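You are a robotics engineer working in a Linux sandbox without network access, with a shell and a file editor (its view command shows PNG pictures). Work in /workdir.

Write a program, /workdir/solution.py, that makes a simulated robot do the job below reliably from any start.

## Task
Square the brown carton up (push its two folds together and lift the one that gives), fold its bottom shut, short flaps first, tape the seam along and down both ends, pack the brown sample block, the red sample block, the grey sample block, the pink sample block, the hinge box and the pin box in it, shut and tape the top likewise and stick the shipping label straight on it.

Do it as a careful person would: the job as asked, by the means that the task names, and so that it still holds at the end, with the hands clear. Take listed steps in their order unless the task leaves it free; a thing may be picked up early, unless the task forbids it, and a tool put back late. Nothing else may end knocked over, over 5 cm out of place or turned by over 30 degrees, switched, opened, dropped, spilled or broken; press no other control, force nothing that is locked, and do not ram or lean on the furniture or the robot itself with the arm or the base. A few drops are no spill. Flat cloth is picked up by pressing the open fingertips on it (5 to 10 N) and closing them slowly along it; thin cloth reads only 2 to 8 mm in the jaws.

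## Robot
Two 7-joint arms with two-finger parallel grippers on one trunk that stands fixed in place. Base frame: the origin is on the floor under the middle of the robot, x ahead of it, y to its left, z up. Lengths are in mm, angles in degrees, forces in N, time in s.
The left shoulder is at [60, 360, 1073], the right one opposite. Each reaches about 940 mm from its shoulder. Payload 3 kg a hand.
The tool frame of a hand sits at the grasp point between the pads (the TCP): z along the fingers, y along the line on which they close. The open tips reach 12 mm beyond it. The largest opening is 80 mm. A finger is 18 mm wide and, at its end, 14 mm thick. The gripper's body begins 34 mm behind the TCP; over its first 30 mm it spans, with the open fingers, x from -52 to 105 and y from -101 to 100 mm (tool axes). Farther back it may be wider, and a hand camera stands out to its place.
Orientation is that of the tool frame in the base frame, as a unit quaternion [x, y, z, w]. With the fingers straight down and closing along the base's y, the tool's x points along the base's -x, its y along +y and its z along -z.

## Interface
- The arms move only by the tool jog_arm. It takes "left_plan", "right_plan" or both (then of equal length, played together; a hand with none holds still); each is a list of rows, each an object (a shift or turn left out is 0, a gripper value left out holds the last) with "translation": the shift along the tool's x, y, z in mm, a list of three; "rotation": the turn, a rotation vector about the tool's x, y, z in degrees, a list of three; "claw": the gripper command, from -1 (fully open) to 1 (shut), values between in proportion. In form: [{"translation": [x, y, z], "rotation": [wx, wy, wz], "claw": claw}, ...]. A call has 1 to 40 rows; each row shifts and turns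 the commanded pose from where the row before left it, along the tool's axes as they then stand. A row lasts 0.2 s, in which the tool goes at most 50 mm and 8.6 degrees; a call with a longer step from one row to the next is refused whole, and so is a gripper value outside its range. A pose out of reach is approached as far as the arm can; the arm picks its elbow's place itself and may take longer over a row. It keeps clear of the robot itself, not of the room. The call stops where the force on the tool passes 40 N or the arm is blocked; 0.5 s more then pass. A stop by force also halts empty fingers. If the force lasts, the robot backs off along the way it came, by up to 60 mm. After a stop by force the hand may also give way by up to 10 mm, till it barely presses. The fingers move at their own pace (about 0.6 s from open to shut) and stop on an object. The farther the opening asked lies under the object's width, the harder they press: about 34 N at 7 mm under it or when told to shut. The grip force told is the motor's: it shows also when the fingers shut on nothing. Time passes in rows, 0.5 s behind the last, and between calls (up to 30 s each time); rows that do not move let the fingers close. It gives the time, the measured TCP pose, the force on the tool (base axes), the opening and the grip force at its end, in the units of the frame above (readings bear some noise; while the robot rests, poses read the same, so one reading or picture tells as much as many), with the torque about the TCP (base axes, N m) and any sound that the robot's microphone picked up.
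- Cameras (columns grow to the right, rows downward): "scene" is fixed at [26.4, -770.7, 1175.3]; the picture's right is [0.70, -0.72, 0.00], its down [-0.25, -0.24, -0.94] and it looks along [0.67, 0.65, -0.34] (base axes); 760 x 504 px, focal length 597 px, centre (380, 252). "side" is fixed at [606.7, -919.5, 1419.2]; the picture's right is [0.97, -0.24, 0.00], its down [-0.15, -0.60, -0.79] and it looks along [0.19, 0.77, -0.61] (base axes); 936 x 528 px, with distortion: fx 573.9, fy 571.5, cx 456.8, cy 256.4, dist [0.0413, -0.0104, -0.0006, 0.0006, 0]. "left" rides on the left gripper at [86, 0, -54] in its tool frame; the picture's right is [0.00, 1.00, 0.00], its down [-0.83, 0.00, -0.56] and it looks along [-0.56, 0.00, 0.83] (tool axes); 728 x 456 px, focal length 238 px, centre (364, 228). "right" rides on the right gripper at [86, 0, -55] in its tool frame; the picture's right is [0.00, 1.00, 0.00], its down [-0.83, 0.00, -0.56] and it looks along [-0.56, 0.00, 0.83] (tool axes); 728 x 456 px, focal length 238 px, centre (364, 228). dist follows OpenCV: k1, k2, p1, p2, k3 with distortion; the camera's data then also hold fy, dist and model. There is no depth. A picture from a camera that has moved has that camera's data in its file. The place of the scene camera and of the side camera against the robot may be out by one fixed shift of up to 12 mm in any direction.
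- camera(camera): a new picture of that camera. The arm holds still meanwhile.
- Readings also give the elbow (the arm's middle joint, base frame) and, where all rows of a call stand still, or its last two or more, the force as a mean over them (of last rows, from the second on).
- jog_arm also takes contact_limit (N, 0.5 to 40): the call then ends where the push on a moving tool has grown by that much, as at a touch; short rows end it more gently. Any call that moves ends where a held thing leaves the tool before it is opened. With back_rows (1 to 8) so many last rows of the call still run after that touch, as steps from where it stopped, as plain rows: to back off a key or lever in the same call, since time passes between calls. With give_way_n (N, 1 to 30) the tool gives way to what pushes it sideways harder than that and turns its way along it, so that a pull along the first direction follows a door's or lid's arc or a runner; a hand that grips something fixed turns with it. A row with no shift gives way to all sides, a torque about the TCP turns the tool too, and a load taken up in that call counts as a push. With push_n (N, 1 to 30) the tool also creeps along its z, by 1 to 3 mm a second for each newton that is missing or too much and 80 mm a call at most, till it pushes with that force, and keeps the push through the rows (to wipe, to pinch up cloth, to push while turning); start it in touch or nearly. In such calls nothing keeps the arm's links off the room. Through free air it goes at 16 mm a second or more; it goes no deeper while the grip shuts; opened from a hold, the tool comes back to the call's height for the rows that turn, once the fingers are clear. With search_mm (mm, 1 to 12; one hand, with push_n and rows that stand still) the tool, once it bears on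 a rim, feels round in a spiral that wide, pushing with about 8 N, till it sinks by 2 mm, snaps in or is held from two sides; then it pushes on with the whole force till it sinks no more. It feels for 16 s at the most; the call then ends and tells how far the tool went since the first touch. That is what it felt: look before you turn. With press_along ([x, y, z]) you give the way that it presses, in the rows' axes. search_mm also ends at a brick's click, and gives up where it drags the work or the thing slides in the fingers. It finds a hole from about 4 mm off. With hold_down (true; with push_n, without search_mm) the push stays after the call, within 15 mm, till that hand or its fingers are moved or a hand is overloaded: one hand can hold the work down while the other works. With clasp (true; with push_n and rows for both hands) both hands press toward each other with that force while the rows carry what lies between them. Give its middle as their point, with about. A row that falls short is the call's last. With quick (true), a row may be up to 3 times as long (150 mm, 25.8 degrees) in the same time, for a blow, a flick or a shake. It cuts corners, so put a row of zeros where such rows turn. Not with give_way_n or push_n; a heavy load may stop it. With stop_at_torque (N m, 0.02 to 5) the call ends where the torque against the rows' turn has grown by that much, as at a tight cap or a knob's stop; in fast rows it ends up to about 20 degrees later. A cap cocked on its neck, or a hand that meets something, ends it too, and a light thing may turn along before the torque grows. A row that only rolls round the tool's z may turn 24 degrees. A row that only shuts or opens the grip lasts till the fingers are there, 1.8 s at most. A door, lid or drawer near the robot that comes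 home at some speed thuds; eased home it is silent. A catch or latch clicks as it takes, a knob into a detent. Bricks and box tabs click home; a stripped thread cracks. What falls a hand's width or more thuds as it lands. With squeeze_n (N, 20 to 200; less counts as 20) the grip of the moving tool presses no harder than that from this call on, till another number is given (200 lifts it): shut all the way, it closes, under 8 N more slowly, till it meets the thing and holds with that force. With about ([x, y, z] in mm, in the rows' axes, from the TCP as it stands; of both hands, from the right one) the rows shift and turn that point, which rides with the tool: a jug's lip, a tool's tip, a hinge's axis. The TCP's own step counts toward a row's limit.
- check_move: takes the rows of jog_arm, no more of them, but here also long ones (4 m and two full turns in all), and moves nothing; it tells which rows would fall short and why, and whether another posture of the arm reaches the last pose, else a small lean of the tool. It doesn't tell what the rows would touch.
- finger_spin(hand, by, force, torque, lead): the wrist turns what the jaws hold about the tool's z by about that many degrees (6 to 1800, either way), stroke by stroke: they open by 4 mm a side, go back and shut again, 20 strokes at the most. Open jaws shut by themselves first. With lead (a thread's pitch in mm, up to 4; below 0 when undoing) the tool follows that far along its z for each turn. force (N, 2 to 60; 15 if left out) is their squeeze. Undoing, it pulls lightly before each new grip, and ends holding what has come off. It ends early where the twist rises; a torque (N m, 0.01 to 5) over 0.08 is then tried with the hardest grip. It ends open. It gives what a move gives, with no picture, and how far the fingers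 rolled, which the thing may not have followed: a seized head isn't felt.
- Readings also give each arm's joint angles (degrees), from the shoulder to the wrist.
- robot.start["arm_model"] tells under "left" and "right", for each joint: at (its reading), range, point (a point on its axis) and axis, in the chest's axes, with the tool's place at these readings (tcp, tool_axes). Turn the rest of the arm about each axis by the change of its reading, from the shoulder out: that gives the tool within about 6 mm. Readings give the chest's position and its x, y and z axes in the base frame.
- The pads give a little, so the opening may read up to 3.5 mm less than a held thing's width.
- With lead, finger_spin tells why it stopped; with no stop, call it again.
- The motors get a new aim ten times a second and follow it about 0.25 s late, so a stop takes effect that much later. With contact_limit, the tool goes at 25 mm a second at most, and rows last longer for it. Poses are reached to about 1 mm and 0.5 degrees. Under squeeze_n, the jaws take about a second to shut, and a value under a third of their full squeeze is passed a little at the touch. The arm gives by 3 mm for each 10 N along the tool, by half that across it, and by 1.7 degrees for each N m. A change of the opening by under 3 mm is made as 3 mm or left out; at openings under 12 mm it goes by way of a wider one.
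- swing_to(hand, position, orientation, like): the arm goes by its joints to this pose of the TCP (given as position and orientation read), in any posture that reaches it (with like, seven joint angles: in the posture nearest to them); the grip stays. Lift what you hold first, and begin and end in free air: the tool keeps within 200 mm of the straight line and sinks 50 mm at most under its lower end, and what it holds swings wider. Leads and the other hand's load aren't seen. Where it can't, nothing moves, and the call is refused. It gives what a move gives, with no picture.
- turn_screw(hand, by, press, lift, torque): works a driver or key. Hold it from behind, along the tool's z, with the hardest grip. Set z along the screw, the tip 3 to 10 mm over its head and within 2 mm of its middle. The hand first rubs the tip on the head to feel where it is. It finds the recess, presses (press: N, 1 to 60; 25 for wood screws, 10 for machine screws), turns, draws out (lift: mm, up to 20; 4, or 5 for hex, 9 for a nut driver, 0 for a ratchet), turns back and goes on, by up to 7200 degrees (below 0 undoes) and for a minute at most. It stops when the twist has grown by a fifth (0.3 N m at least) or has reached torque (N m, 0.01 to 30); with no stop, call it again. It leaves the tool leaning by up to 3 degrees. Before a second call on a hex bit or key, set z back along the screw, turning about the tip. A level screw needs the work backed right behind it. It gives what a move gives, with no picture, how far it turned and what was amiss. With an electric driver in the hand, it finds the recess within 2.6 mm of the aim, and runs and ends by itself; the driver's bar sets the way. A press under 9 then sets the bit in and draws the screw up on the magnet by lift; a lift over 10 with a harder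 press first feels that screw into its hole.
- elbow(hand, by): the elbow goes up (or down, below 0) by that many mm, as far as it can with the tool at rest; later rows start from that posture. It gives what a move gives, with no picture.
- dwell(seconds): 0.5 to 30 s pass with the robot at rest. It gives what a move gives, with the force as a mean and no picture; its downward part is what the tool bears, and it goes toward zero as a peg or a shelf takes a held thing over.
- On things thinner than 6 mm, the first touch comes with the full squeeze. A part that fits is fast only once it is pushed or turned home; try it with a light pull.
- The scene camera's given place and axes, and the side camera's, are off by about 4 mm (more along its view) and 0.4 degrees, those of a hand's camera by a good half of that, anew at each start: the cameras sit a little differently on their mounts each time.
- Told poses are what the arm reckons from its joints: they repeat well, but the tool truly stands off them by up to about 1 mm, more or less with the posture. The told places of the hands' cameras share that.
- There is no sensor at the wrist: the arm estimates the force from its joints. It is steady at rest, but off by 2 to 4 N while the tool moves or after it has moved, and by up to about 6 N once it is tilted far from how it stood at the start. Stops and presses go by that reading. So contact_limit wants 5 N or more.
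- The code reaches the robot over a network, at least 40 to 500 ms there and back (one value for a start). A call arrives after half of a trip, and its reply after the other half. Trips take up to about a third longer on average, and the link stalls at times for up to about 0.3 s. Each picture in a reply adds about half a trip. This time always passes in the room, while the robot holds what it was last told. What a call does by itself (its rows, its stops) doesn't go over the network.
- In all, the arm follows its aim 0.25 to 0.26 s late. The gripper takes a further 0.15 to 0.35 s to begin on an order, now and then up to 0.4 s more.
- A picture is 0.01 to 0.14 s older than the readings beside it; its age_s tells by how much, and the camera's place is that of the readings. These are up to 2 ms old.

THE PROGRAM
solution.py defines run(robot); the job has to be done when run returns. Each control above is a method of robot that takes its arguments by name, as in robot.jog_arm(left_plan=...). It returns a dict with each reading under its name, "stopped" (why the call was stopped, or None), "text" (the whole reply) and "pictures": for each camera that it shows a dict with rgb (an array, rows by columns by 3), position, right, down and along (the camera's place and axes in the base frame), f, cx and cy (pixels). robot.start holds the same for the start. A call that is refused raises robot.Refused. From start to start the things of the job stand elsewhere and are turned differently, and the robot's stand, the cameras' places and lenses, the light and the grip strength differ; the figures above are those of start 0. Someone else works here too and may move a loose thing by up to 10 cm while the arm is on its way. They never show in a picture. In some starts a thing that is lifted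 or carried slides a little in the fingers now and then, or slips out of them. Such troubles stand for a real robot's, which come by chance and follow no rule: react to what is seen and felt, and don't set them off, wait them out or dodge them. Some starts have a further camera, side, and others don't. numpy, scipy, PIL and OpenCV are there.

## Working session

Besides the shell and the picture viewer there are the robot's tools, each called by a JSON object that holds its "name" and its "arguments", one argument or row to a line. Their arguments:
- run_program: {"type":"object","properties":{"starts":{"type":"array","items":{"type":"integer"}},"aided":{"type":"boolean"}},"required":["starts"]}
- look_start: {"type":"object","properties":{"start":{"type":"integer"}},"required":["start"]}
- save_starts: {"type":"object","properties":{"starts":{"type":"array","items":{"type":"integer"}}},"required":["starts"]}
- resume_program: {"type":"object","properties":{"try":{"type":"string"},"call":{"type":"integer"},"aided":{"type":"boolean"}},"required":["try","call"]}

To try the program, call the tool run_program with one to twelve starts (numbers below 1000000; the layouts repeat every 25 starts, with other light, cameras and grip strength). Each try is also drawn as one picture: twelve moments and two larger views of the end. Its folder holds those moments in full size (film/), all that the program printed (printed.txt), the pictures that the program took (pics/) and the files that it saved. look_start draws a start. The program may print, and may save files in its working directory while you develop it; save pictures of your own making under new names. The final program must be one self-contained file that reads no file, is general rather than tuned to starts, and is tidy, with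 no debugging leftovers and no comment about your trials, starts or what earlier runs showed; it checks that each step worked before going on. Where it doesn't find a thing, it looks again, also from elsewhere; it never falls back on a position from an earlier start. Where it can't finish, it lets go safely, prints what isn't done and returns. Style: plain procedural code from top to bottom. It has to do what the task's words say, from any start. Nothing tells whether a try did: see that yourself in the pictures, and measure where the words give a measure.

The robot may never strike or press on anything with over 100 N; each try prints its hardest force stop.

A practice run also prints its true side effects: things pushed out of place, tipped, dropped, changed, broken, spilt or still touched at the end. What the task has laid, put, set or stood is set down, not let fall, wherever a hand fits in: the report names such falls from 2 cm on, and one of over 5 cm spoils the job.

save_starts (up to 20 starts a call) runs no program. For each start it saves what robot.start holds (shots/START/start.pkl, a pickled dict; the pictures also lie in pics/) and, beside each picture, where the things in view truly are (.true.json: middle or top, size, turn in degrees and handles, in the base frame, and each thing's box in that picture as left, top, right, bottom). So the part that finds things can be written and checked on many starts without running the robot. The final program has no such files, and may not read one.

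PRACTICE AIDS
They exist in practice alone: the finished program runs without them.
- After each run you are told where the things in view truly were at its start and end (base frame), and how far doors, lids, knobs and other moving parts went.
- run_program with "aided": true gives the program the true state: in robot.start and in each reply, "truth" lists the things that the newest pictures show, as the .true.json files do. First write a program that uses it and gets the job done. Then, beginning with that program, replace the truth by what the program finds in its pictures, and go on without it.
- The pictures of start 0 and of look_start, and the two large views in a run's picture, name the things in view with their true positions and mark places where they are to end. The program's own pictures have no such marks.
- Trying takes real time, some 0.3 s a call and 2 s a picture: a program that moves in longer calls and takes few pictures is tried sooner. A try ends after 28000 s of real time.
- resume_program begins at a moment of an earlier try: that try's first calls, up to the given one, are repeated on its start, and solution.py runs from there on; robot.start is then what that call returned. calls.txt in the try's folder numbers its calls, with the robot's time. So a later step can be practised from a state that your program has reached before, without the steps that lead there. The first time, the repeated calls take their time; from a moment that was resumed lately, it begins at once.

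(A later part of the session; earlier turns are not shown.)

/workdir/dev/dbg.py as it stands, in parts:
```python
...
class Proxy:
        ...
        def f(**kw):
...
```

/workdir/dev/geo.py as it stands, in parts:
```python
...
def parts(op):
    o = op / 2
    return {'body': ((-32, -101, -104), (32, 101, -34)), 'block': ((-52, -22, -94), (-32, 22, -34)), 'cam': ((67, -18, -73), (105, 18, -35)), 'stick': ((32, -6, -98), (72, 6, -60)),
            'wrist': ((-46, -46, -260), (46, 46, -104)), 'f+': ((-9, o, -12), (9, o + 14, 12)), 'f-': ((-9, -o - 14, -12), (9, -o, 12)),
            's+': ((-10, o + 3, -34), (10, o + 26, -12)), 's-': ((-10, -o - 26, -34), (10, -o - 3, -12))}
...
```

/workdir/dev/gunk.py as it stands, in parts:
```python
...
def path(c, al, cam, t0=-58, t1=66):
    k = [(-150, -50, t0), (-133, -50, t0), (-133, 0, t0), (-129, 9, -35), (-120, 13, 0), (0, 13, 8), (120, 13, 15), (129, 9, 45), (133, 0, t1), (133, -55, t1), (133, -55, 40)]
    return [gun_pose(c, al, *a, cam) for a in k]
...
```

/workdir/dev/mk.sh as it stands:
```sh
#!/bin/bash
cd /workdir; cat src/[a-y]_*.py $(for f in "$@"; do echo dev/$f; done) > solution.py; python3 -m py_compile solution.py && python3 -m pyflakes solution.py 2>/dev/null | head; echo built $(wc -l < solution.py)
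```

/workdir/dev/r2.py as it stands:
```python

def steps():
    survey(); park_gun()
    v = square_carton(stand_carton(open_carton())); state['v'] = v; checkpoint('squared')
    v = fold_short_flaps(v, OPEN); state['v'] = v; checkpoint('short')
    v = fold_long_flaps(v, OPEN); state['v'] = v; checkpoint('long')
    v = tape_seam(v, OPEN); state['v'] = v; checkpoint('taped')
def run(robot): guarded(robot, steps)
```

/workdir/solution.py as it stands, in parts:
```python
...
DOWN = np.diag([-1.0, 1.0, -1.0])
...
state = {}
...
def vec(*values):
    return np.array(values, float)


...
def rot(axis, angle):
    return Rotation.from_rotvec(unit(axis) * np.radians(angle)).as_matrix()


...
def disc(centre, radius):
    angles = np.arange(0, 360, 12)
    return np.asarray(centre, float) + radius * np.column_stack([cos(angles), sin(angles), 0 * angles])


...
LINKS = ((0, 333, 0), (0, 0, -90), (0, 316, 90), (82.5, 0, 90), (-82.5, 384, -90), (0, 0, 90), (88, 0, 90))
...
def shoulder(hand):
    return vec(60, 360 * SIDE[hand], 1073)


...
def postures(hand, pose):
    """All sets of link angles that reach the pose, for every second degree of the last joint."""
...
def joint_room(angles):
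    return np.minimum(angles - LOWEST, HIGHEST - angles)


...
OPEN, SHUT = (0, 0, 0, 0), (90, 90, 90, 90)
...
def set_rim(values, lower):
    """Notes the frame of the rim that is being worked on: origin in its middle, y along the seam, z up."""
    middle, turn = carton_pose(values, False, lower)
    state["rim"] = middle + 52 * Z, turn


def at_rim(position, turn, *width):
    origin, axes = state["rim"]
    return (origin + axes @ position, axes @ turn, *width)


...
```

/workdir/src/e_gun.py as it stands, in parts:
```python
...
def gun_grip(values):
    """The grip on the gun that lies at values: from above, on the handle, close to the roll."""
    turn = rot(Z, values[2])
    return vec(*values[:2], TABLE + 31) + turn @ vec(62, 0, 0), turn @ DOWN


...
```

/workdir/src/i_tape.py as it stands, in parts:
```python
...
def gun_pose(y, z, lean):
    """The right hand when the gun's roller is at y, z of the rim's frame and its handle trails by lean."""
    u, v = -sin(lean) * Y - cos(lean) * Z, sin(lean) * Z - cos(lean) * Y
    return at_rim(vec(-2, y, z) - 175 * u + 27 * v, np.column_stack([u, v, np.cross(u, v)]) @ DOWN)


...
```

{"name": "run_program", "arguments": {
  "starts": [10,13,2],
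  "aided": true
}}

```text
start 10: the program ran to its end; ended at 146 s after 111 calls; force stops 0; side effects: none; picture: runs/049_start10/film.png
truly, at the start (base frame, mm): brown carton middle [711.0, -150.0, 742.0], turned -84.0 degrees; sample block middle [588.0, 148.0, 751.0], turned 8.0 degrees; brown carton inside top [667.0, -155.0, 828.0], turned -84.0 degrees; sample block middle [708.0, 277.0, 751.0], turned 64.0 degrees; sample block middle [619.0, 32.0, 751.0], turned -85.0 degrees; sample block middle [611.0, 264.0, 751.0], turned -4.0 degrees; hinge box middle [751.0, 130.0, 756.0], turned -81.0 degrees; pin box middle [870.0, 239.0, 756.0], turned 147.0 degrees; shipping label middle [844.0, 101.0, 815.0], turned -100.0 degrees; brown carton left bottom flap middle [618.0, -125.0, 749.0], turned to 0.0 degrees (shut 90.0, open 0.0); brown carton front bottom flap middle [618.0, -160.0, 742.0], turned to 0.0 degrees (shut 90.0, open 0.0); brown carton left wall middle [708.0, -115.0, 749.0], turned to 2.0 degrees (shut 90.0, open 0.0); brown carton back bottom flap middle [636.0, -329.0, 752.0], turned to 0.0 degrees (shut 90.0, open 0.0); brown carton back wall middle [729.0, -319.0, 752.0], turned to 178.0 degrees (shut 90.0, open 0.0); brown carton left top flap middle [797.0, -106.0, 749.0], turned to 0.0 degrees (shut 90.0, open 0.0); brown carton front top flap middle [805.0, -140.0, 742.0], turned to 0.0 degrees (shut 90.0, open 0.0)
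truly, at the end (base frame, mm): brown carton middle [711.0, -150.0, 742.0], turned -84.0 degrees; sample block middle [588.0, 148.0, 751.0], turned 8.0 degrees; brown carton inside top [667.0, -155.0, 828.0], turned -84.0 degrees; sample block middle [708.0, 277.0, 751.0], turned 64.0 degrees; sample block middle [619.0, 32.0, 751.0], turned -85.0 degrees; sample block middle [611.0, 264.0, 751.0], turned -4.0 degrees; hinge box middle [751.0, 130.0, 756.0], turned -81.0 degrees; pin box middle [870.0, 239.0, 756.0], turned 147.0 degrees; shipping label middle [844.0, 101.0, 815.0], turned -100.0 degrees; red tape gun middle [808.0, -542.0, 769.0], turned 10.0 degrees; brown carton right wall middle [733.0, -354.0, 745.0], turned to 2.0 degrees (shut 90.0, open 0.0); brown carton right top flap middle [822.0, -345.0, 745.0], turned to -0.0 degrees (shut 90.0, open 0.0); brown carton right bottom flap middle [643.0, -363.0, 745.0], turned to -0.0 degrees (shut 90.0, open 0.0); brown carton back wall middle [729.0, -319.0, 752.0], turned to 178.0 degrees (shut 90.0, open 0.0); brown carton back top flap middle [822.0, -309.0, 752.0], turned to 0.0 degrees (shut 90.0, open 0.0); brown carton back bottom flap middle [636.0, -329.0, 752.0], turned to 0.0 degrees (shut 90.0, open 0.0)
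truly, parts that move: brown carton left bottom flap turns from 90 (shut) to 0 (open) degrees: 0 at the start, 0 to 0 on the way, 0 at the end; brown carton front bottom flap turns from 90 (shut) to 0 (open) degrees: 0 at the start, 0 to 0 on the way, 0 at the end; brown carton left wall turns from 90 (shut) to 0 (open) degrees: 2 at the start, 2 to 2 on the way, 2 at the end; brown carton back bottom flap turns from 90 (shut) to 0 (open) degrees: 0 at the start, 0 to 0 on the way, 0 at the end; brown carton back wall turns from 90 (shut) to 0 (open) degrees: 178 at the start, 178 to 178 on the way, 178 at the end; brown carton left top flap turns from 90 (shut) to 0 (open) degrees: 0 at the start, 0 to 0 on the way, 0 at the end; brown carton front top flap turns from 90 (shut) to 0 (open) degrees: 0 at the start, 0 to 0 on the way, 0 at the end; brown carton right bottom flap turns from 90 (shut) to 0 (open) degrees: -0 at the start, -0 to -0 on the way, -0 at the end
[23 29s] 48 27 0 t0 [-44.2  17.4  -1.5] o22.1 g20.1 | t12 [-43.   17.5   7. ] o22.1 g20.1 | t12 [-43.1  17.5   7.3] o22.1 g20.3
[40 51s] 62 27 0 t0 [-29.9  17.5  -1.6] o22.1 g20.1 | t1 [-30.1  17.2  -1.6] o22.1 g19.9 | t1 [-29.8  17.2  -1.3] o22.1 g19.9
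[57 72s] 62 32 0 t0 [-29.6  17.5   3. ] o22.1 g20.6 | t0 [-29.7  17.3   3.7] o22.1 g20.5 | t0 [-29.8  17.4   3.4] o22.1 g20.8
[74 95s] 62 36 0 t0 [-30.3  17.2   7.6] o22.1 g20.0 | t0 [-30.2  16.8   7.1] o22.1 g20.3 | t0 [-30.2  17.1   7.8] o22.1 g20.1
[91 118s] 62 30 8 t0 [-29.1  17.2   5.7] o22.1 g19.6 | t1 [-29.6  17.7   5.6] o22.1 g20.2 | t1 [-29.6  17.5   5.5] o22.1 g19.7
[108 140s] 62 30 14 t0 [-29.5  17.5   8.5] o22.1 g21.0 | t1 [-29.6  17.2   8.2] o22.1 g19.9 | t1 [-29.4  17.1   8.9] o22.1 g19.8

start 13: the program ran to its end; ended at 135 s after 111 calls; force stops 0; side effects: none; picture: runs/049_start13/film.png
truly, at the start (base frame, mm): brown carton middle [740.0, -123.0, 742.0], turned -90.0 degrees; sample block middle [619.0, 150.0, 751.0], turned -170.0 degrees; brown carton inside top [695.0, -123.0, 828.0], turned -90.0 degrees; sample block middle [591.0, 262.0, 751.0], turned 110.0 degrees; sample block middle [785.0, 60.0, 751.0], turned 94.0 degrees; sample block middle [670.0, 77.0, 751.0], turned -177.0 degrees; hinge box middle [667.0, 296.0, 756.0], turned 96.0 degrees; pin box middle [731.0, 179.0, 756.0], turned -153.0 degrees; shipping label middle [913.0, 89.0, 815.0], turned -109.0 degrees; brown carton back bottom flap middle [646.0, -293.0, 752.0], turned to 0.0 degrees (shut 90.0, open 0.0); brown carton right bottom flap middle [650.0, -328.0, 745.0], turned to -0.0 degrees (shut 90.0, open 0.0); brown carton back wall middle [740.0, -293.0, 752.0], turned to 178.0 degrees (shut 90.0, open 0.0); brown carton front bottom flap middle [646.0, -123.0, 742.0], turned to 0.0 degrees (shut 90.0, open 0.0); brown carton left bottom flap middle [650.0, -88.0, 749.0], turned to 0.0 degrees (shut 90.0, open 0.0); brown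 carton right wall middle [740.0, -328.0, 745.0], turned to 2.0 degrees (shut 90.0, open 0.0); brown carton left wall middle [740.0, -88.0, 749.0], turned to 2.0 degrees (shut 90.0, open 0.0)
truly, at the end (base frame, mm): brown carton middle [740.0, -123.0, 742.0], turned -90.0 degrees; sample block middle [619.0, 150.0, 751.0], turned -170.0 degrees; brown carton inside top [695.0, -123.0, 828.0], turned -90.0 degrees; sample block middle [591.0, 262.0, 751.0], turned 110.0 degrees; sample block middle [785.0, 60.0, 751.0], turned 94.0 degrees; sample block middle [670.0, 77.0, 751.0], turned -177.0 degrees; hinge box middle [667.0, 296.0, 756.0], turned 96.0 degrees; pin box middle [731.0, 179.0, 756.0], turned -153.0 degrees; shipping label middle [913.0, 89.0, 815.0], turned -109.0 degrees; red tape gun middle [760.0, -529.0, 769.0], turned 10.0 degrees; brown carton right wall middle [740.0, -328.0, 745.0], turned to 2.0 degrees (shut 90.0, open 0.0); brown carton right bottom flap middle [650.0, -328.0, 745.0], turned to -0.0 degrees (shut 90.0, open 0.0); brown carton right top flap middle [830.0, -328.0, 745.0], turned to -0.0 degrees (shut 90.0, open 0.0); brown carton back wall middle [740.0, -293.0, 752.0], turned to 178.0 degrees (shut 90.0, open 0.0); brown carton back bottom flap middle [646.0, -293.0, 752.0], turned to 0.0 degrees (shut 90.0, open 0.0); brown carton back top flap middle [834.0, -293.0, 752.0], turned to 0.0 degrees (shut 90.0, open 0.0)
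truly, parts that move: brown carton back bottom flap turns from 90 (shut) to 0 (open) degrees: 0 at the start, 0 to 0 on the way, 0 at the end; brown carton right bottom flap turns from 90 (shut) to 0 (open) degrees: -0 at the start, -0 to -0 on the way, -0 at the end; brown carton back wall turns from 90 (shut) to 0 (open) degrees: 178 at the start, 178 to 178 on the way, 178 at the end; brown carton front bottom flap turns from 90 (shut) to 0 (open) degrees: 0 at the start, 0 to 0 on the way, 0 at the end; brown carton left bottom flap turns from 90 (shut) to 0 (open) degrees: 0 at the start, 0 to 0 on the way, 0 at the end; brown carton right wall turns from 90 (shut) to 0 (open) degrees: 2 at the start, 2 to 2 on the way, 2 at the end; brown carton left wall turns from 90 (shut) to 0 (open) degrees: 2 at the start, 2 to 2 on the way, 2 at the end; brown carton right top flap turns from 90 (shut) to 0 (open) degrees: -0 at the start, -0 to -0 on the way, -0 at the end
[23 26s] 48 27 0 t0 [-43.4  17.6  -1.8] o22.0 g25.5 | t0 [-43.8  17.5  -3.1] o22.0 g24.8 | t0 [-43.8  17.6  -1.8] o22.0 g25.3
[40 46s] 62 27 0 t0 [-30.4  17.1  -1.8] o22.0 g25.0 | t0 [-29.7  16.9  -1.9] o22.0 g24.9 | t0 [-29.8  17.   -2.1] o22.0 g25.1
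[57 67s] 62 32 0 t0 [-31.   16.9   3.2] o22.0 g25.0 | t0 [-30.6  17.2   2.8] o22.0 g25.2 | t0 [-30.5  17.2   3.8] o22.0 g24.9
[74 88s] 62 36 0 t0 [-29.9  17.5   7. ] o22.0 g25.0 | t0 [-30.1  17.5   6.8] o22.0 g25.2 | t0 [-30.2  17.5   7. ] o22.0 g24.9
[91 108s] 62 30 8 t0 [-30.4  17.8   5.8] o22.0 g24.7 | t0 [-30.4  17.2   5.2] o22.0 g24.6 | t0 [-30.1  17.2   5.2] o22.0 g25.3
[108 129s] 62 30 14 t0 [-28.6  16.6   7.7] o22.0 g25.4 | t0 [-29.3  17.4   7.4] o22.0 g25.0 | t0 [-29.2  17.6   8.3] o22.0 g24.8

start 2: the program ran to its end; ended at 118 s after 111 calls; force stops 0; side effects: none; picture: runs/049_start2/film.png
truly, at the start (base frame, mm): brown carton middle [735.0, -205.0, 742.0], turned -90.0 degrees; sample block middle [592.0, 147.0, 751.0], turned 164.0 degrees; brown carton inside top [690.0, -205.0, 828.0], turned -90.0 degrees; sample block middle [670.0, -5.0, 751.0], turned -103.0 degrees; sample block middle [708.0, 196.0, 751.0], turned 53.0 degrees; sample block middle [654.0, 75.0, 751.0], turned 2.0 degrees; hinge box middle [773.0, 30.0, 756.0], turned -86.0 degrees; pin box middle [847.0, 160.0, 756.0], turned 83.0 degrees; shipping label middle [865.0, 25.0, 815.0], turned -90.0 degrees; brown carton back bottom flap middle [641.0, -375.0, 752.0], turned to 0.0 degrees (shut 90.0, open 0.0); brown carton right bottom flap middle [645.0, -410.0, 745.0], turned to -0.0 degrees (shut 90.0, open 0.0); brown carton back wall middle [735.0, -375.0, 752.0], turned to 178.0 degrees (shut 90.0, open 0.0); brown carton front bottom flap middle [641.0, -205.0, 742.0], turned to 0.0 degrees (shut 90.0, open 0.0); brown carton left bottom flap middle [645.0, -170.0, 749.0], turned to 0.0 degrees (shut 90.0, open 0.0); brown carton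 right wall middle [735.0, -410.0, 745.0], turned to 2.0 degrees (shut 90.0, open 0.0); brown carton left wall middle [735.0, -170.0, 749.0], turned to 2.0 degrees (shut 90.0, open 0.0)
truly, at the end (base frame, mm): brown carton middle [735.0, -205.0, 742.0], turned -90.0 degrees; sample block middle [592.0, 147.0, 751.0], turned 164.0 degrees; brown carton inside top [690.0, -205.0, 828.0], turned -90.0 degrees; sample block middle [670.0, -5.0, 751.0], turned -103.0 degrees; sample block middle [708.0, 196.0, 751.0], turned 53.0 degrees; sample block middle [654.0, 75.0, 751.0], turned 2.0 degrees; hinge box middle [773.0, 30.0, 756.0], turned -86.0 degrees; pin box middle [847.0, 160.0, 756.0], turned 83.0 degrees; shipping label middle [865.0, 25.0, 815.0], turned -90.0 degrees; red tape gun middle [729.0, -629.0, 769.0], turned 12.0 degrees; brown carton right wall middle [735.0, -410.0, 745.0], turned to 2.0 degrees (shut 90.0, open 0.0); brown carton right bottom flap middle [645.0, -410.0, 745.0], turned to -0.0 degrees (shut 90.0, open 0.0); brown carton right top flap middle [825.0, -410.0, 745.0], turned to -0.0 degrees (shut 90.0, open 0.0); brown carton back wall middle [735.0, -375.0, 752.0], turned to 178.0 degrees (shut 90.0, open 0.0); brown carton back bottom flap middle [641.0, -375.0, 752.0], turned to 0.0 degrees (shut 90.0, open 0.0); brown carton back top flap middle [829.0, -375.0, 752.0], turned to 0.0 degrees (shut 90.0, open 0.0)
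truly, parts that move: brown carton back bottom flap turns from 90 (shut) to 0 (open) degrees: 0 at the start, 0 to 0 on the way, 0 at the end; brown carton right bottom flap turns from 90 (shut) to 0 (open) degrees: -0 at the start, -0 to -0 on the way, -0 at the end; brown carton back wall turns from 90 (shut) to 0 (open) degrees: 178 at the start, 178 to 178 on the way, 178 at the end; brown carton front bottom flap turns from 90 (shut) to 0 (open) degrees: 0 at the start, 0 to 0 on the way, 0 at the end; brown carton left bottom flap turns from 90 (shut) to 0 (open) degrees: 0 at the start, 0 to 0 on the way, 0 at the end; brown carton right wall turns from 90 (shut) to 0 (open) degrees: 2 at the start, 2 to 2 on the way, 2 at the end; brown carton left wall turns from 90 (shut) to 0 (open) degrees: 2 at the start, 2 to 2 on the way, 2 at the end; brown carton back top flap turns from 90 (shut) to 0 (open) degrees: 0 at the start, 0 to 0 on the way, 0 at the end
[23 23s] 48 27 0 t0 [-44.7  18.1  -2.6] o21.9 g35.3 | t0 [-45.2  18.   -2.7] o21.9 g35.0 | t0 [-45.   17.9  -2.6] o21.9 g34.9
[40 42s] 62 27 0 t0 [-29.6  18.6  -2.5] o21.9 g35.3 | t0 [-29.4  17.3  -3.9] o21.9 g34.9 | t0 [-29.4  18.2  -2.4] o21.9 g35.2
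[57 60s] 62 32 0 t0 [-29.4  17.5   3. ] o21.9 g34.6 | t0 [-28.9  17.8   3. ] o21.9 g35.0 | t0 [-28.7  17.7   3. ] o21.9 g35.3
[74 78s] 62 36 0 t0 [-29.1  18.1   7.5] o21.9 g34.9 | t0 [-29.5  17.8   8. ] o21.9 g35.4 | t0 [-29.5  17.8   6.9] o21.9 g35.4
[91 96s] 62 30 8 t0 [-29.4  18.4   5. ] o21.9 g34.5 | t1 [-29.1  17.9   5.2] o21.9 g35.2 | t1 [-28.9  17.8   5.3] o21.9 g34.8
[108 113s] 62 30 14 t0 [-28.7  17.8   8.5] o21.9 g34.9 | t0 [-29.2  17.8   8.3] o21.9 g35.0 | t0 [-29.5  18.1   8. ] o21.9 g35.2
```

```bash
cd /workdir; python3 - <<'EOF'
s=open('src/e_gun.py').read()
s=s.replace("TABLE + 27) + turn @ vec(48, 1, 0)","TABLE + 31) + turn @ vec(62, 0, 0)")
open('src/e_gun.py','w').write(s)
s=open('src/i_tape.py').read()
s=s.replace("vec(0, y, z) - 189 * u + 27 * v","vec(-2, y, z) - 175 * u + 27 * v")
open('src/i_tape.py','w').write(s)
EOF
dev/mk.sh dbg.py r2.py; cat > dev/t8.py <<'EOF'
import sys; sys.path.insert(0,'/workdir'); sys.path.insert(0,'/workdir/dev')
import numpy as np, itertools
from solution import *
from geo import parts
from scipy.spatial import cKDTree
def cloud(lo,hi,step=12):
    return np.stack(np.meshgrid(*[np.linspace(a,b,max(2,int((b-a)/step)+1)) for a,b in zip(lo,hi)]),-1).reshape(-1,3)
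def handcloud(op): return np.vstack([cloud(*b) for b in parts(op).values()])
def gun_cloud():
    g=[cloud((-59,-11,-16),(71,11,16)), cloud((215,-40,-28),(250,5,28)), cloud((60,-30,-29),(240,40,-26))]
    g+= [disc((128.5,26,z),53.5) for z in (-26,0,26)]
    return (np.vstack(g)-(62,0,2))@DOWN
def arm_cloud(h,q):
    p,R=shoulder(h)-333*Z,np.eye(3); pts=[]
    for (o,l,t),a in zip(LINKS,q):
        p=p+o*R[:,0]; R=R@rot(X,t)@rot(Z,a); p=p+l*R[:,2]; pts.append(p)
    return np.vstack([np.linspace(pts[i],pts[i+1],8) for i in (3,5)])
if __name__=='__main__':
  set_rim((685,-270,50,90), OPEN)
  H0=handcloud(0); H=handcloud(22); G=gun_cloud()
  fin=[(130,4,55),(130,-30,55),(130,-70,48),(136,-70,25),(160,-65,30)]
  RH=cKDTree(np.vstack([H@gun_pose(*f)[1].T+gun_pose(*f)[0] for f in fin])); RG=cKDTree(np.vstack([G@gun_pose(*f)[1].T+gun_pose(*f)[0] for f in fin]))
  o,B=state['rim']; res=[]
  for x,y,az,lean,spin in itertools.product((45,62),(-20,10,40),(-8,-25,-40,-55),(30,40,50),(-60,-90,-120,-150,-180)):
    R=rot(Z,az)@rot(X,-lean)@rot(Z,spin)@DOWN
    P=H0@R.T; tip=P[np.linalg.norm(H0,axis=1)<25][:,2].min(); P=P+vec(x,y,2-tip)
    rest=P[np.linalg.norm(H0,axis=1)>30]; inside=(np.abs(rest[:,0])<100)&(np.abs(rest[:,1])<135)
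    if inside.any() and rest[inside][:,2].min()<12: continue
    pose=at_rim(vec(x,y,2-tip),R); f=postures('left',pose); f=f[(np.abs(f[:,2])<50)&(np.abs(f[:,4])<90)]
    if not len(f): continue
    room=joint_room(f).min(1).max(); W=np.vstack([P@B.T+o, P@B.T+o+45*Z])
    if room>25: res.append((round(RH.query(W)[0].min()),round(RG.query(W)[0].min()),round(room),x,y,az,lean,spin,round(-tip,1),round(rest[:,2].min())))
  res.sort(key=lambda r:-min(r[0]-30,r[1]))
  for r in res[:14]: print(r)
  print([r for r in res if r[5:8]==(-8,40,-90)][:6])
EOF
python3 dev/t8.py
```

```text
built 943
(66, 9, 40, 62, 40, -55, 30, -150, np.float64(18.7), -2)
(57, 9, 42, 62, 40, -55, 40, -180, np.float64(18.2), -19)
(58, 5, 40, 62, 40, -55, 30, -180, np.float64(17.4), -2)
(45, 2, 33, 62, 10, -55, 50, -90, np.float64(14.6), -41)
(31, 5, 40, 62, 40, -55, 30, -120, np.float64(17.8), 0)
(27, 1, 40, 62, 40, -55, 30, -90, np.float64(14.9), -5)
(27, 2, 44, 62, 40, -55, 50, -90, np.float64(14.6), -41)
(26, 1, 43, 62, 40, -55, 40, -90, np.float64(15.0), -24)
(21, 2, 40, 62, 40, -55, 30, -60, np.float64(17.8), 0)
(20, 2, 33, 62, 10, -40, 30, -90, np.float64(14.9), -5)
(16, 2, 40, 45, 40, -55, 30, -120, np.float64(17.8), 0)
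(15, 1, 40, 45, 40, -55, 30, -90, np.float64(14.9), -5)
(15, 1, 45, 62, 40, -40, 30, -90, np.float64(14.9), -5)
(15, 1, 45, 62, 40, -40, 30, -120, np.float64(17.8), 0)
[]
```

```bash
cd /workdir && wc -l src/*.py dev/*.py && cat src/a_base.py src/b_arm.py
```

```text
    71 src/a_base.py
   188 src/b_arm.py
   279 src/c_see.py
    48 src/d_survey.py
    49 src/e_gun.py
   118 src/g_square.py
    63 src/h_flaps.py
    52 src/i_tape.py
    14 dev/cam.py
    67 dev/dbg.py
    16 dev/e1.py
    21 dev/e10.py
    21 dev/e11.py
     8 dev/e12.py
    14 dev/e13.py
    25 dev/e2.py
    31 dev/e3.py
    36 dev/e4.py
    52 dev/e5.py
    30 dev/e6.py
    20 dev/e7.py
    13 dev/e8.py
    31 dev/e9.py
    39 dev/f1.py
    26 dev/geo.py
    36 dev/gunk.py
   114 dev/kin.py
   119 dev/kin0.py
    27 dev/lay.py
   151 dev/lib0.py
    46 dev/mock.py
    16 dev/mont.py
    15 dev/r1.py
     8 dev/r2.py
    15 dev/stubs.py
     7 dev/t1.py
    13 dev/t2.py
    13 dev/t3.py
    18 dev/t4.py
    26 dev/t5.py
    30 dev/t6.py
    11 dev/t7.py
    35 dev/t8.py
    13 dev/v1.py
    23 dev/v2.py
    20 dev/v3.py
    17 dev/v4.py
    16 dev/v5.py
     8 dev/v6.py
    22 dev/v7.py
    32 dev/v8.py
    15 dev/v9.py
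    20 dev/x1.py
  2218 total
"""Erects a flat carton, tapes its bottom, packs it, tapes its top and labels it.

Lengths are in mm, angles in degrees. A pose is a pair (position, rotation matrix) in the base frame.
"""
import re

import cv2
import numpy as np
from scipy.spatial.transform import Rotation

X, Y, Z = np.eye(3)
DOWN = np.diag([-1.0, 1.0, -1.0])
HANDS = ("left", "right")
SIDE = {"left": 1, "right": -1}

TABLE = 740.0
TABLE_FRONT = 535.0

state = {}


class Trouble(Exception):
    """A step that could not be done."""


# ---------------------------------------------------------------- geometry

def vec(*values):
    return np.array(values, float)


def unit(v):
    return np.asarray(v, float) / np.linalg.norm(v)


def sin(angle):
    return np.sin(np.radians(angle))


def cos(angle):
    return np.cos(np.radians(angle))


def wrap(angle, period=360):
    return (angle + period / 2) % period - period / 2


def rot(axis, angle):
    return Rotation.from_rotvec(unit(axis) * np.radians(angle)).as_matrix()


def tool(z, x):
    """The rotation of a hand whose fingers point along z and whose camera stands out toward x."""
    z = unit(z)
    x = unit(x - z * np.dot(x, z))
    return np.column_stack([x, np.cross(z, x), z])


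def cuboid(low, high):
    return np.array([[x, y, z] for x in (low[0], high[0]) for y in (low[1], high[1]) for z in (low[2], high[2])], float)


def disc(centre, radius):
    angles = np.arange(0, 360, 12)
    return np.asarray(centre, float) + radius * np.column_stack([cos(angles), sin(angles), 0 * angles])


def placed(parts, x, y, yaw, z=TABLE):
    turn = rot(Z, yaw)
    return [part @ turn.T + vec(x, y, z) for part in parts]


# ---------------------------------------------------------------- the arms

LINKS = ((0, 333, 0), (0, 0, -90), (0, 316, 90), (82.5, 0, 90), (-82.5, 384, -90), (0, 0, 90), (88, 0, 90))
LOWEST = vec(-164, -99, -164, -174, -164, 1, -164)
HIGHEST = vec(164, 99, 164, -6, 164, 213, 164)
REST = {"left": (vec(560, 150, 1100), DOWN), "right": (vec(540, -600, 1100), DOWN)}


def shoulder(hand):
    return vec(60, 360 * SIDE[hand], 1073)


def link_angles(hand, readings):
    s = -SIDE[hand]
    return vec(s, 1, s, -1, s, -1, s) * readings + vec(0, 0, 0, 0, 0, 180, 45 * s)


def tool_pose(hand, angles):
    position, turn = shoulder(hand) - 333 * Z, np.eye(3)
    for (offset, length, twist), angle in zip(LINKS, angles):
        position = position + offset * turn[:, 0]
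        turn = turn @ rot(X, twist) @ rot(Z, angle)
        position = position + length * turn[:, 2]
    return position + 207 * turn[:, 2], turn @ rot(Z, 180 + 45 * SIDE[hand])


def postures(hand, pose):
    """All sets of link angles that reach the pose, for every second degree of the last joint."""
    def back(turn, angles):
        return turn @ Rotation.from_rotvec(-np.nan_to_num(angles)[:, None] * Z).as_matrix()

    position, turn = pose[:2]
    quarter = rot(X, 90)
    q7 = np.radians(np.arange(-164, 165, 2))
    link6 = back(turn @ rot(Z, -180 - 45 * SIDE[hand]), q7) @ quarter.T
    span = shoulder(hand) - (position - 207 * turn[:, 2] - 88 * link6[:, :, 0])
    span6 = np.einsum("nji,nj->ni", link6, span)
    upper, lower = np.hypot(316, 82.5), np.hypot(384, 82.5)
    found = []
    with np.errstate(invalid="ignore"):
        q4 = np.arccos((upper ** 2 + lower ** 2 - (span ** 2).sum(1)) / (2 * upper * lower))
        q4 += np.arctan2(316, 82.5) + np.arctan2(384, 82.5) - 2 * np.pi
        across = 82.5 - 82.5 * np.cos(q4) - 316 * np.sin(q4)
        bend = np.arccos((82.5 * np.sin(q4) - 316 * np.cos(q4) - 384) / np.hypot(span6[:, 0], span6[:, 1]))
        for wrist in (1, -1):
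            q6 = (np.arctan2(span6[:, 0], span6[:, 1]) + wrist * bend) % (2 * np.pi)
            link5 = back(link6, q6) @ quarter.T
            span5 = np.einsum("nji,nj->ni", link5, span)
            q5 = np.arctan2(-span5[:, 1] / across, span5[:, 0] / across)
            link3 = back(back(link5, q5) @ quarter, q4) @ quarter.T
            for k in (1, -1):
                q1 = np.arctan2(k * link3[:, 1, 2], k * link3[:, 0, 2])
                q2 = k * np.arccos(np.clip(link3[:, 2, 2], -1, 1))
                q3 = np.arctan2(k * link3[:, 2, 1], -k * link3[:, 2, 0])
                found.append(np.degrees(np.column_stack([q1, q2, q3, q4, q5, q6, q7])))
        found = np.vstack(found)
        return found[((found > LOWEST) & (found < HIGHEST)).all(1)]


def joint_room(angles):
    return np.minimum(angles - LOWEST, HIGHEST - angles)


def reachable(hand, pose):
    """Whether the arm gets there elbow up, with room left in all its joints."""
    found = postures(hand, pose)
    return bool(((joint_room(found).min(1) > 14) & (np.abs(found[:, 2]) < 50) & (np.abs(found[:, 4]) < 90)).any())


def note(reply):
    state["now"].update(reply)
    state["heard"] += " ".join(re.findall(r"heard: (.*)", reply["text"])) + " "
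    return reply


def measured(hand):
    now = state["now"]
    return np.array(now[hand + "_position"], float), Rotation.from_quat(now[hand + "_orientation"]).as_matrix()


def opening(hand):
    return state["now"][hand + "_opening"]


def aim(hand):
    """The pose that the hand was last told to take."""
    return state[hand, "aim"]


def shifted(pose, shift, *width):
    return (pose[0] + shift, pose[1], *width)


def rows_to(start, goal, steps):
    spin = Rotation.from_matrix(start[1].T @ goal[1]).as_rotvec() / steps
    rows = []
    for k in range(steps):
        turn = start[1] @ Rotation.from_rotvec(spin * k).as_matrix()
        rows.append({"translation": (turn.T @ (goal[0] - start[0]) / steps).tolist(), "rotation": np.degrees(spin).tolist()})
        if len(goal) > 2:
            rows[-1]["claw"] = float(np.clip(1 - goal[2] / 40, -1, 1))
    return rows


def move(left=None, right=None, speed=200, turn=40, **options):
    """Leads the hands in step through waypoints (position, rotation[, opening]).

    Gives True if a touch under contact_limit ended the move; any other stop is a Trouble.
    """
    paths = {hand: path if isinstance(path, list) else [path] for hand, path in zip(HANDS, (left, right)) if path}
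    count = max(len(path) for path in paths.values())
    paths = {hand: path + path[-1:] * (count - len(path)) for hand, path in paths.items()}
    first = 0
    for _ in range(8):
        rows, waypoint_of_row = {hand: [] for hand in paths}, []
        for i in range(first, count):
            legs = {hand: (path[i - 1] if i > first else aim(hand), path[i]) for hand, path in paths.items()}
            seconds = max(max(np.linalg.norm(b[0] - a[0]) / speed, np.degrees(Rotation.from_matrix(a[1].T @ b[1]).magnitude()) / turn)
                          for a, b in legs.values())
            steps = max(1, int(np.ceil(seconds / 0.2 - 1e-6)))
            waypoint_of_row += [i] * steps
            for hand, (a, b) in legs.items():
                rows[hand] += rows_to(a, b, steps)
        for done in range(0, len(waypoint_of_row), 40):
            reply = note(state["robot"].jog_arm(**{hand + "_plan": rows[hand][done:done + 40] for hand in rows}, **options))
            stop = reply["stopped"] or "".join(re.findall(r".*out of reach.*", reply["text"]))
            if stop:
                break
        else:
            state.update({(hand, "aim"): path[-1][:2] for hand, path in paths.items()})
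            return False
        state.update({(hand, "aim"): measured(hand) for hand in paths})
        if "as much as was asked" in stop:
            return True
        if "held thing left" not in stop:
            raise Trouble(stop)
        first = waypoint_of_row[min(done + int(re.search(r"row (\d+)", stop).group(1)), len(waypoint_of_row)) - 1]
    raise Trouble("the move was stopped again and again")


def move_both(steps, **options):
    """Like move, for a list of steps that each hold a waypoint for either hand."""
    return move(*([step[hand] for step in steps] for hand in HANDS), **options)


def grip(hand, width, **options):
    move(**{hand: shifted(aim(hand), 0, width)}, **options)


def glide(hand, goal, like=None):
    """Waypoints to goal along which all joints turn evenly, to the posture nearest to the present one or to like."""
    start = link_angles(hand, state["now"][hand + "_joint angles"])
    found = postures(hand, goal)
    if not len(found):
        raise Trouble(f"the {hand} arm can't reach {np.round(goal[0])}")
    wanted = start if like is None else link_angles(hand, like)
    cost = ((found - wanted) ** 2).sum(1) + 6 * (np.maximum(0, 30 - joint_room(found)) ** 2).sum(1)
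    cost += (found[:, [2, 4]] ** 2).sum(1) * (like is None)
    change = found[cost.argmin()] - start
    steps = int(max(np.abs(change).max() / 7, np.linalg.norm(goal[0] - aim(hand)[0]) / 36)) + 1
    floor = min(goal[0][2], aim(hand)[0][2])
    way = [tool_pose(hand, start + change * k / steps) for k in range(1, steps)]
    return [(np.maximum(position, (-np.inf, -np.inf, floor)), turn, *goal[2:]) for position, turn in way] + [goal]


def travel(left=None, right=None, **options):
    """Takes the hands through free air."""
    move(*(goal and glide(hand, goal) for hand, goal in zip(HANDS, (left, right))), speed=240, turn=42, **options)


def rise(hand, z, **options):
    position, turn = aim(hand)
    if position[2] < z:
        move(**{hand: (vec(*position[:2], z), turn)}, **options)


def facing(eye, target):
    """The pose that puts a hand's camera at eye, looking at target."""
    along = unit(np.subtract(target, eye))
    right = unit(np.cross(Z, along))
    turn = np.column_stack([right, np.cross(along, right), along]) @ np.array([unit(MOUNT[key]) for key in AXES])
    return eye - turn @ MOUNT["position"], turn


def look(hand):
    return prepare(note(state["robot"].camera(camera=hand))["pictures"][hand], hand, opening(hand))
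```

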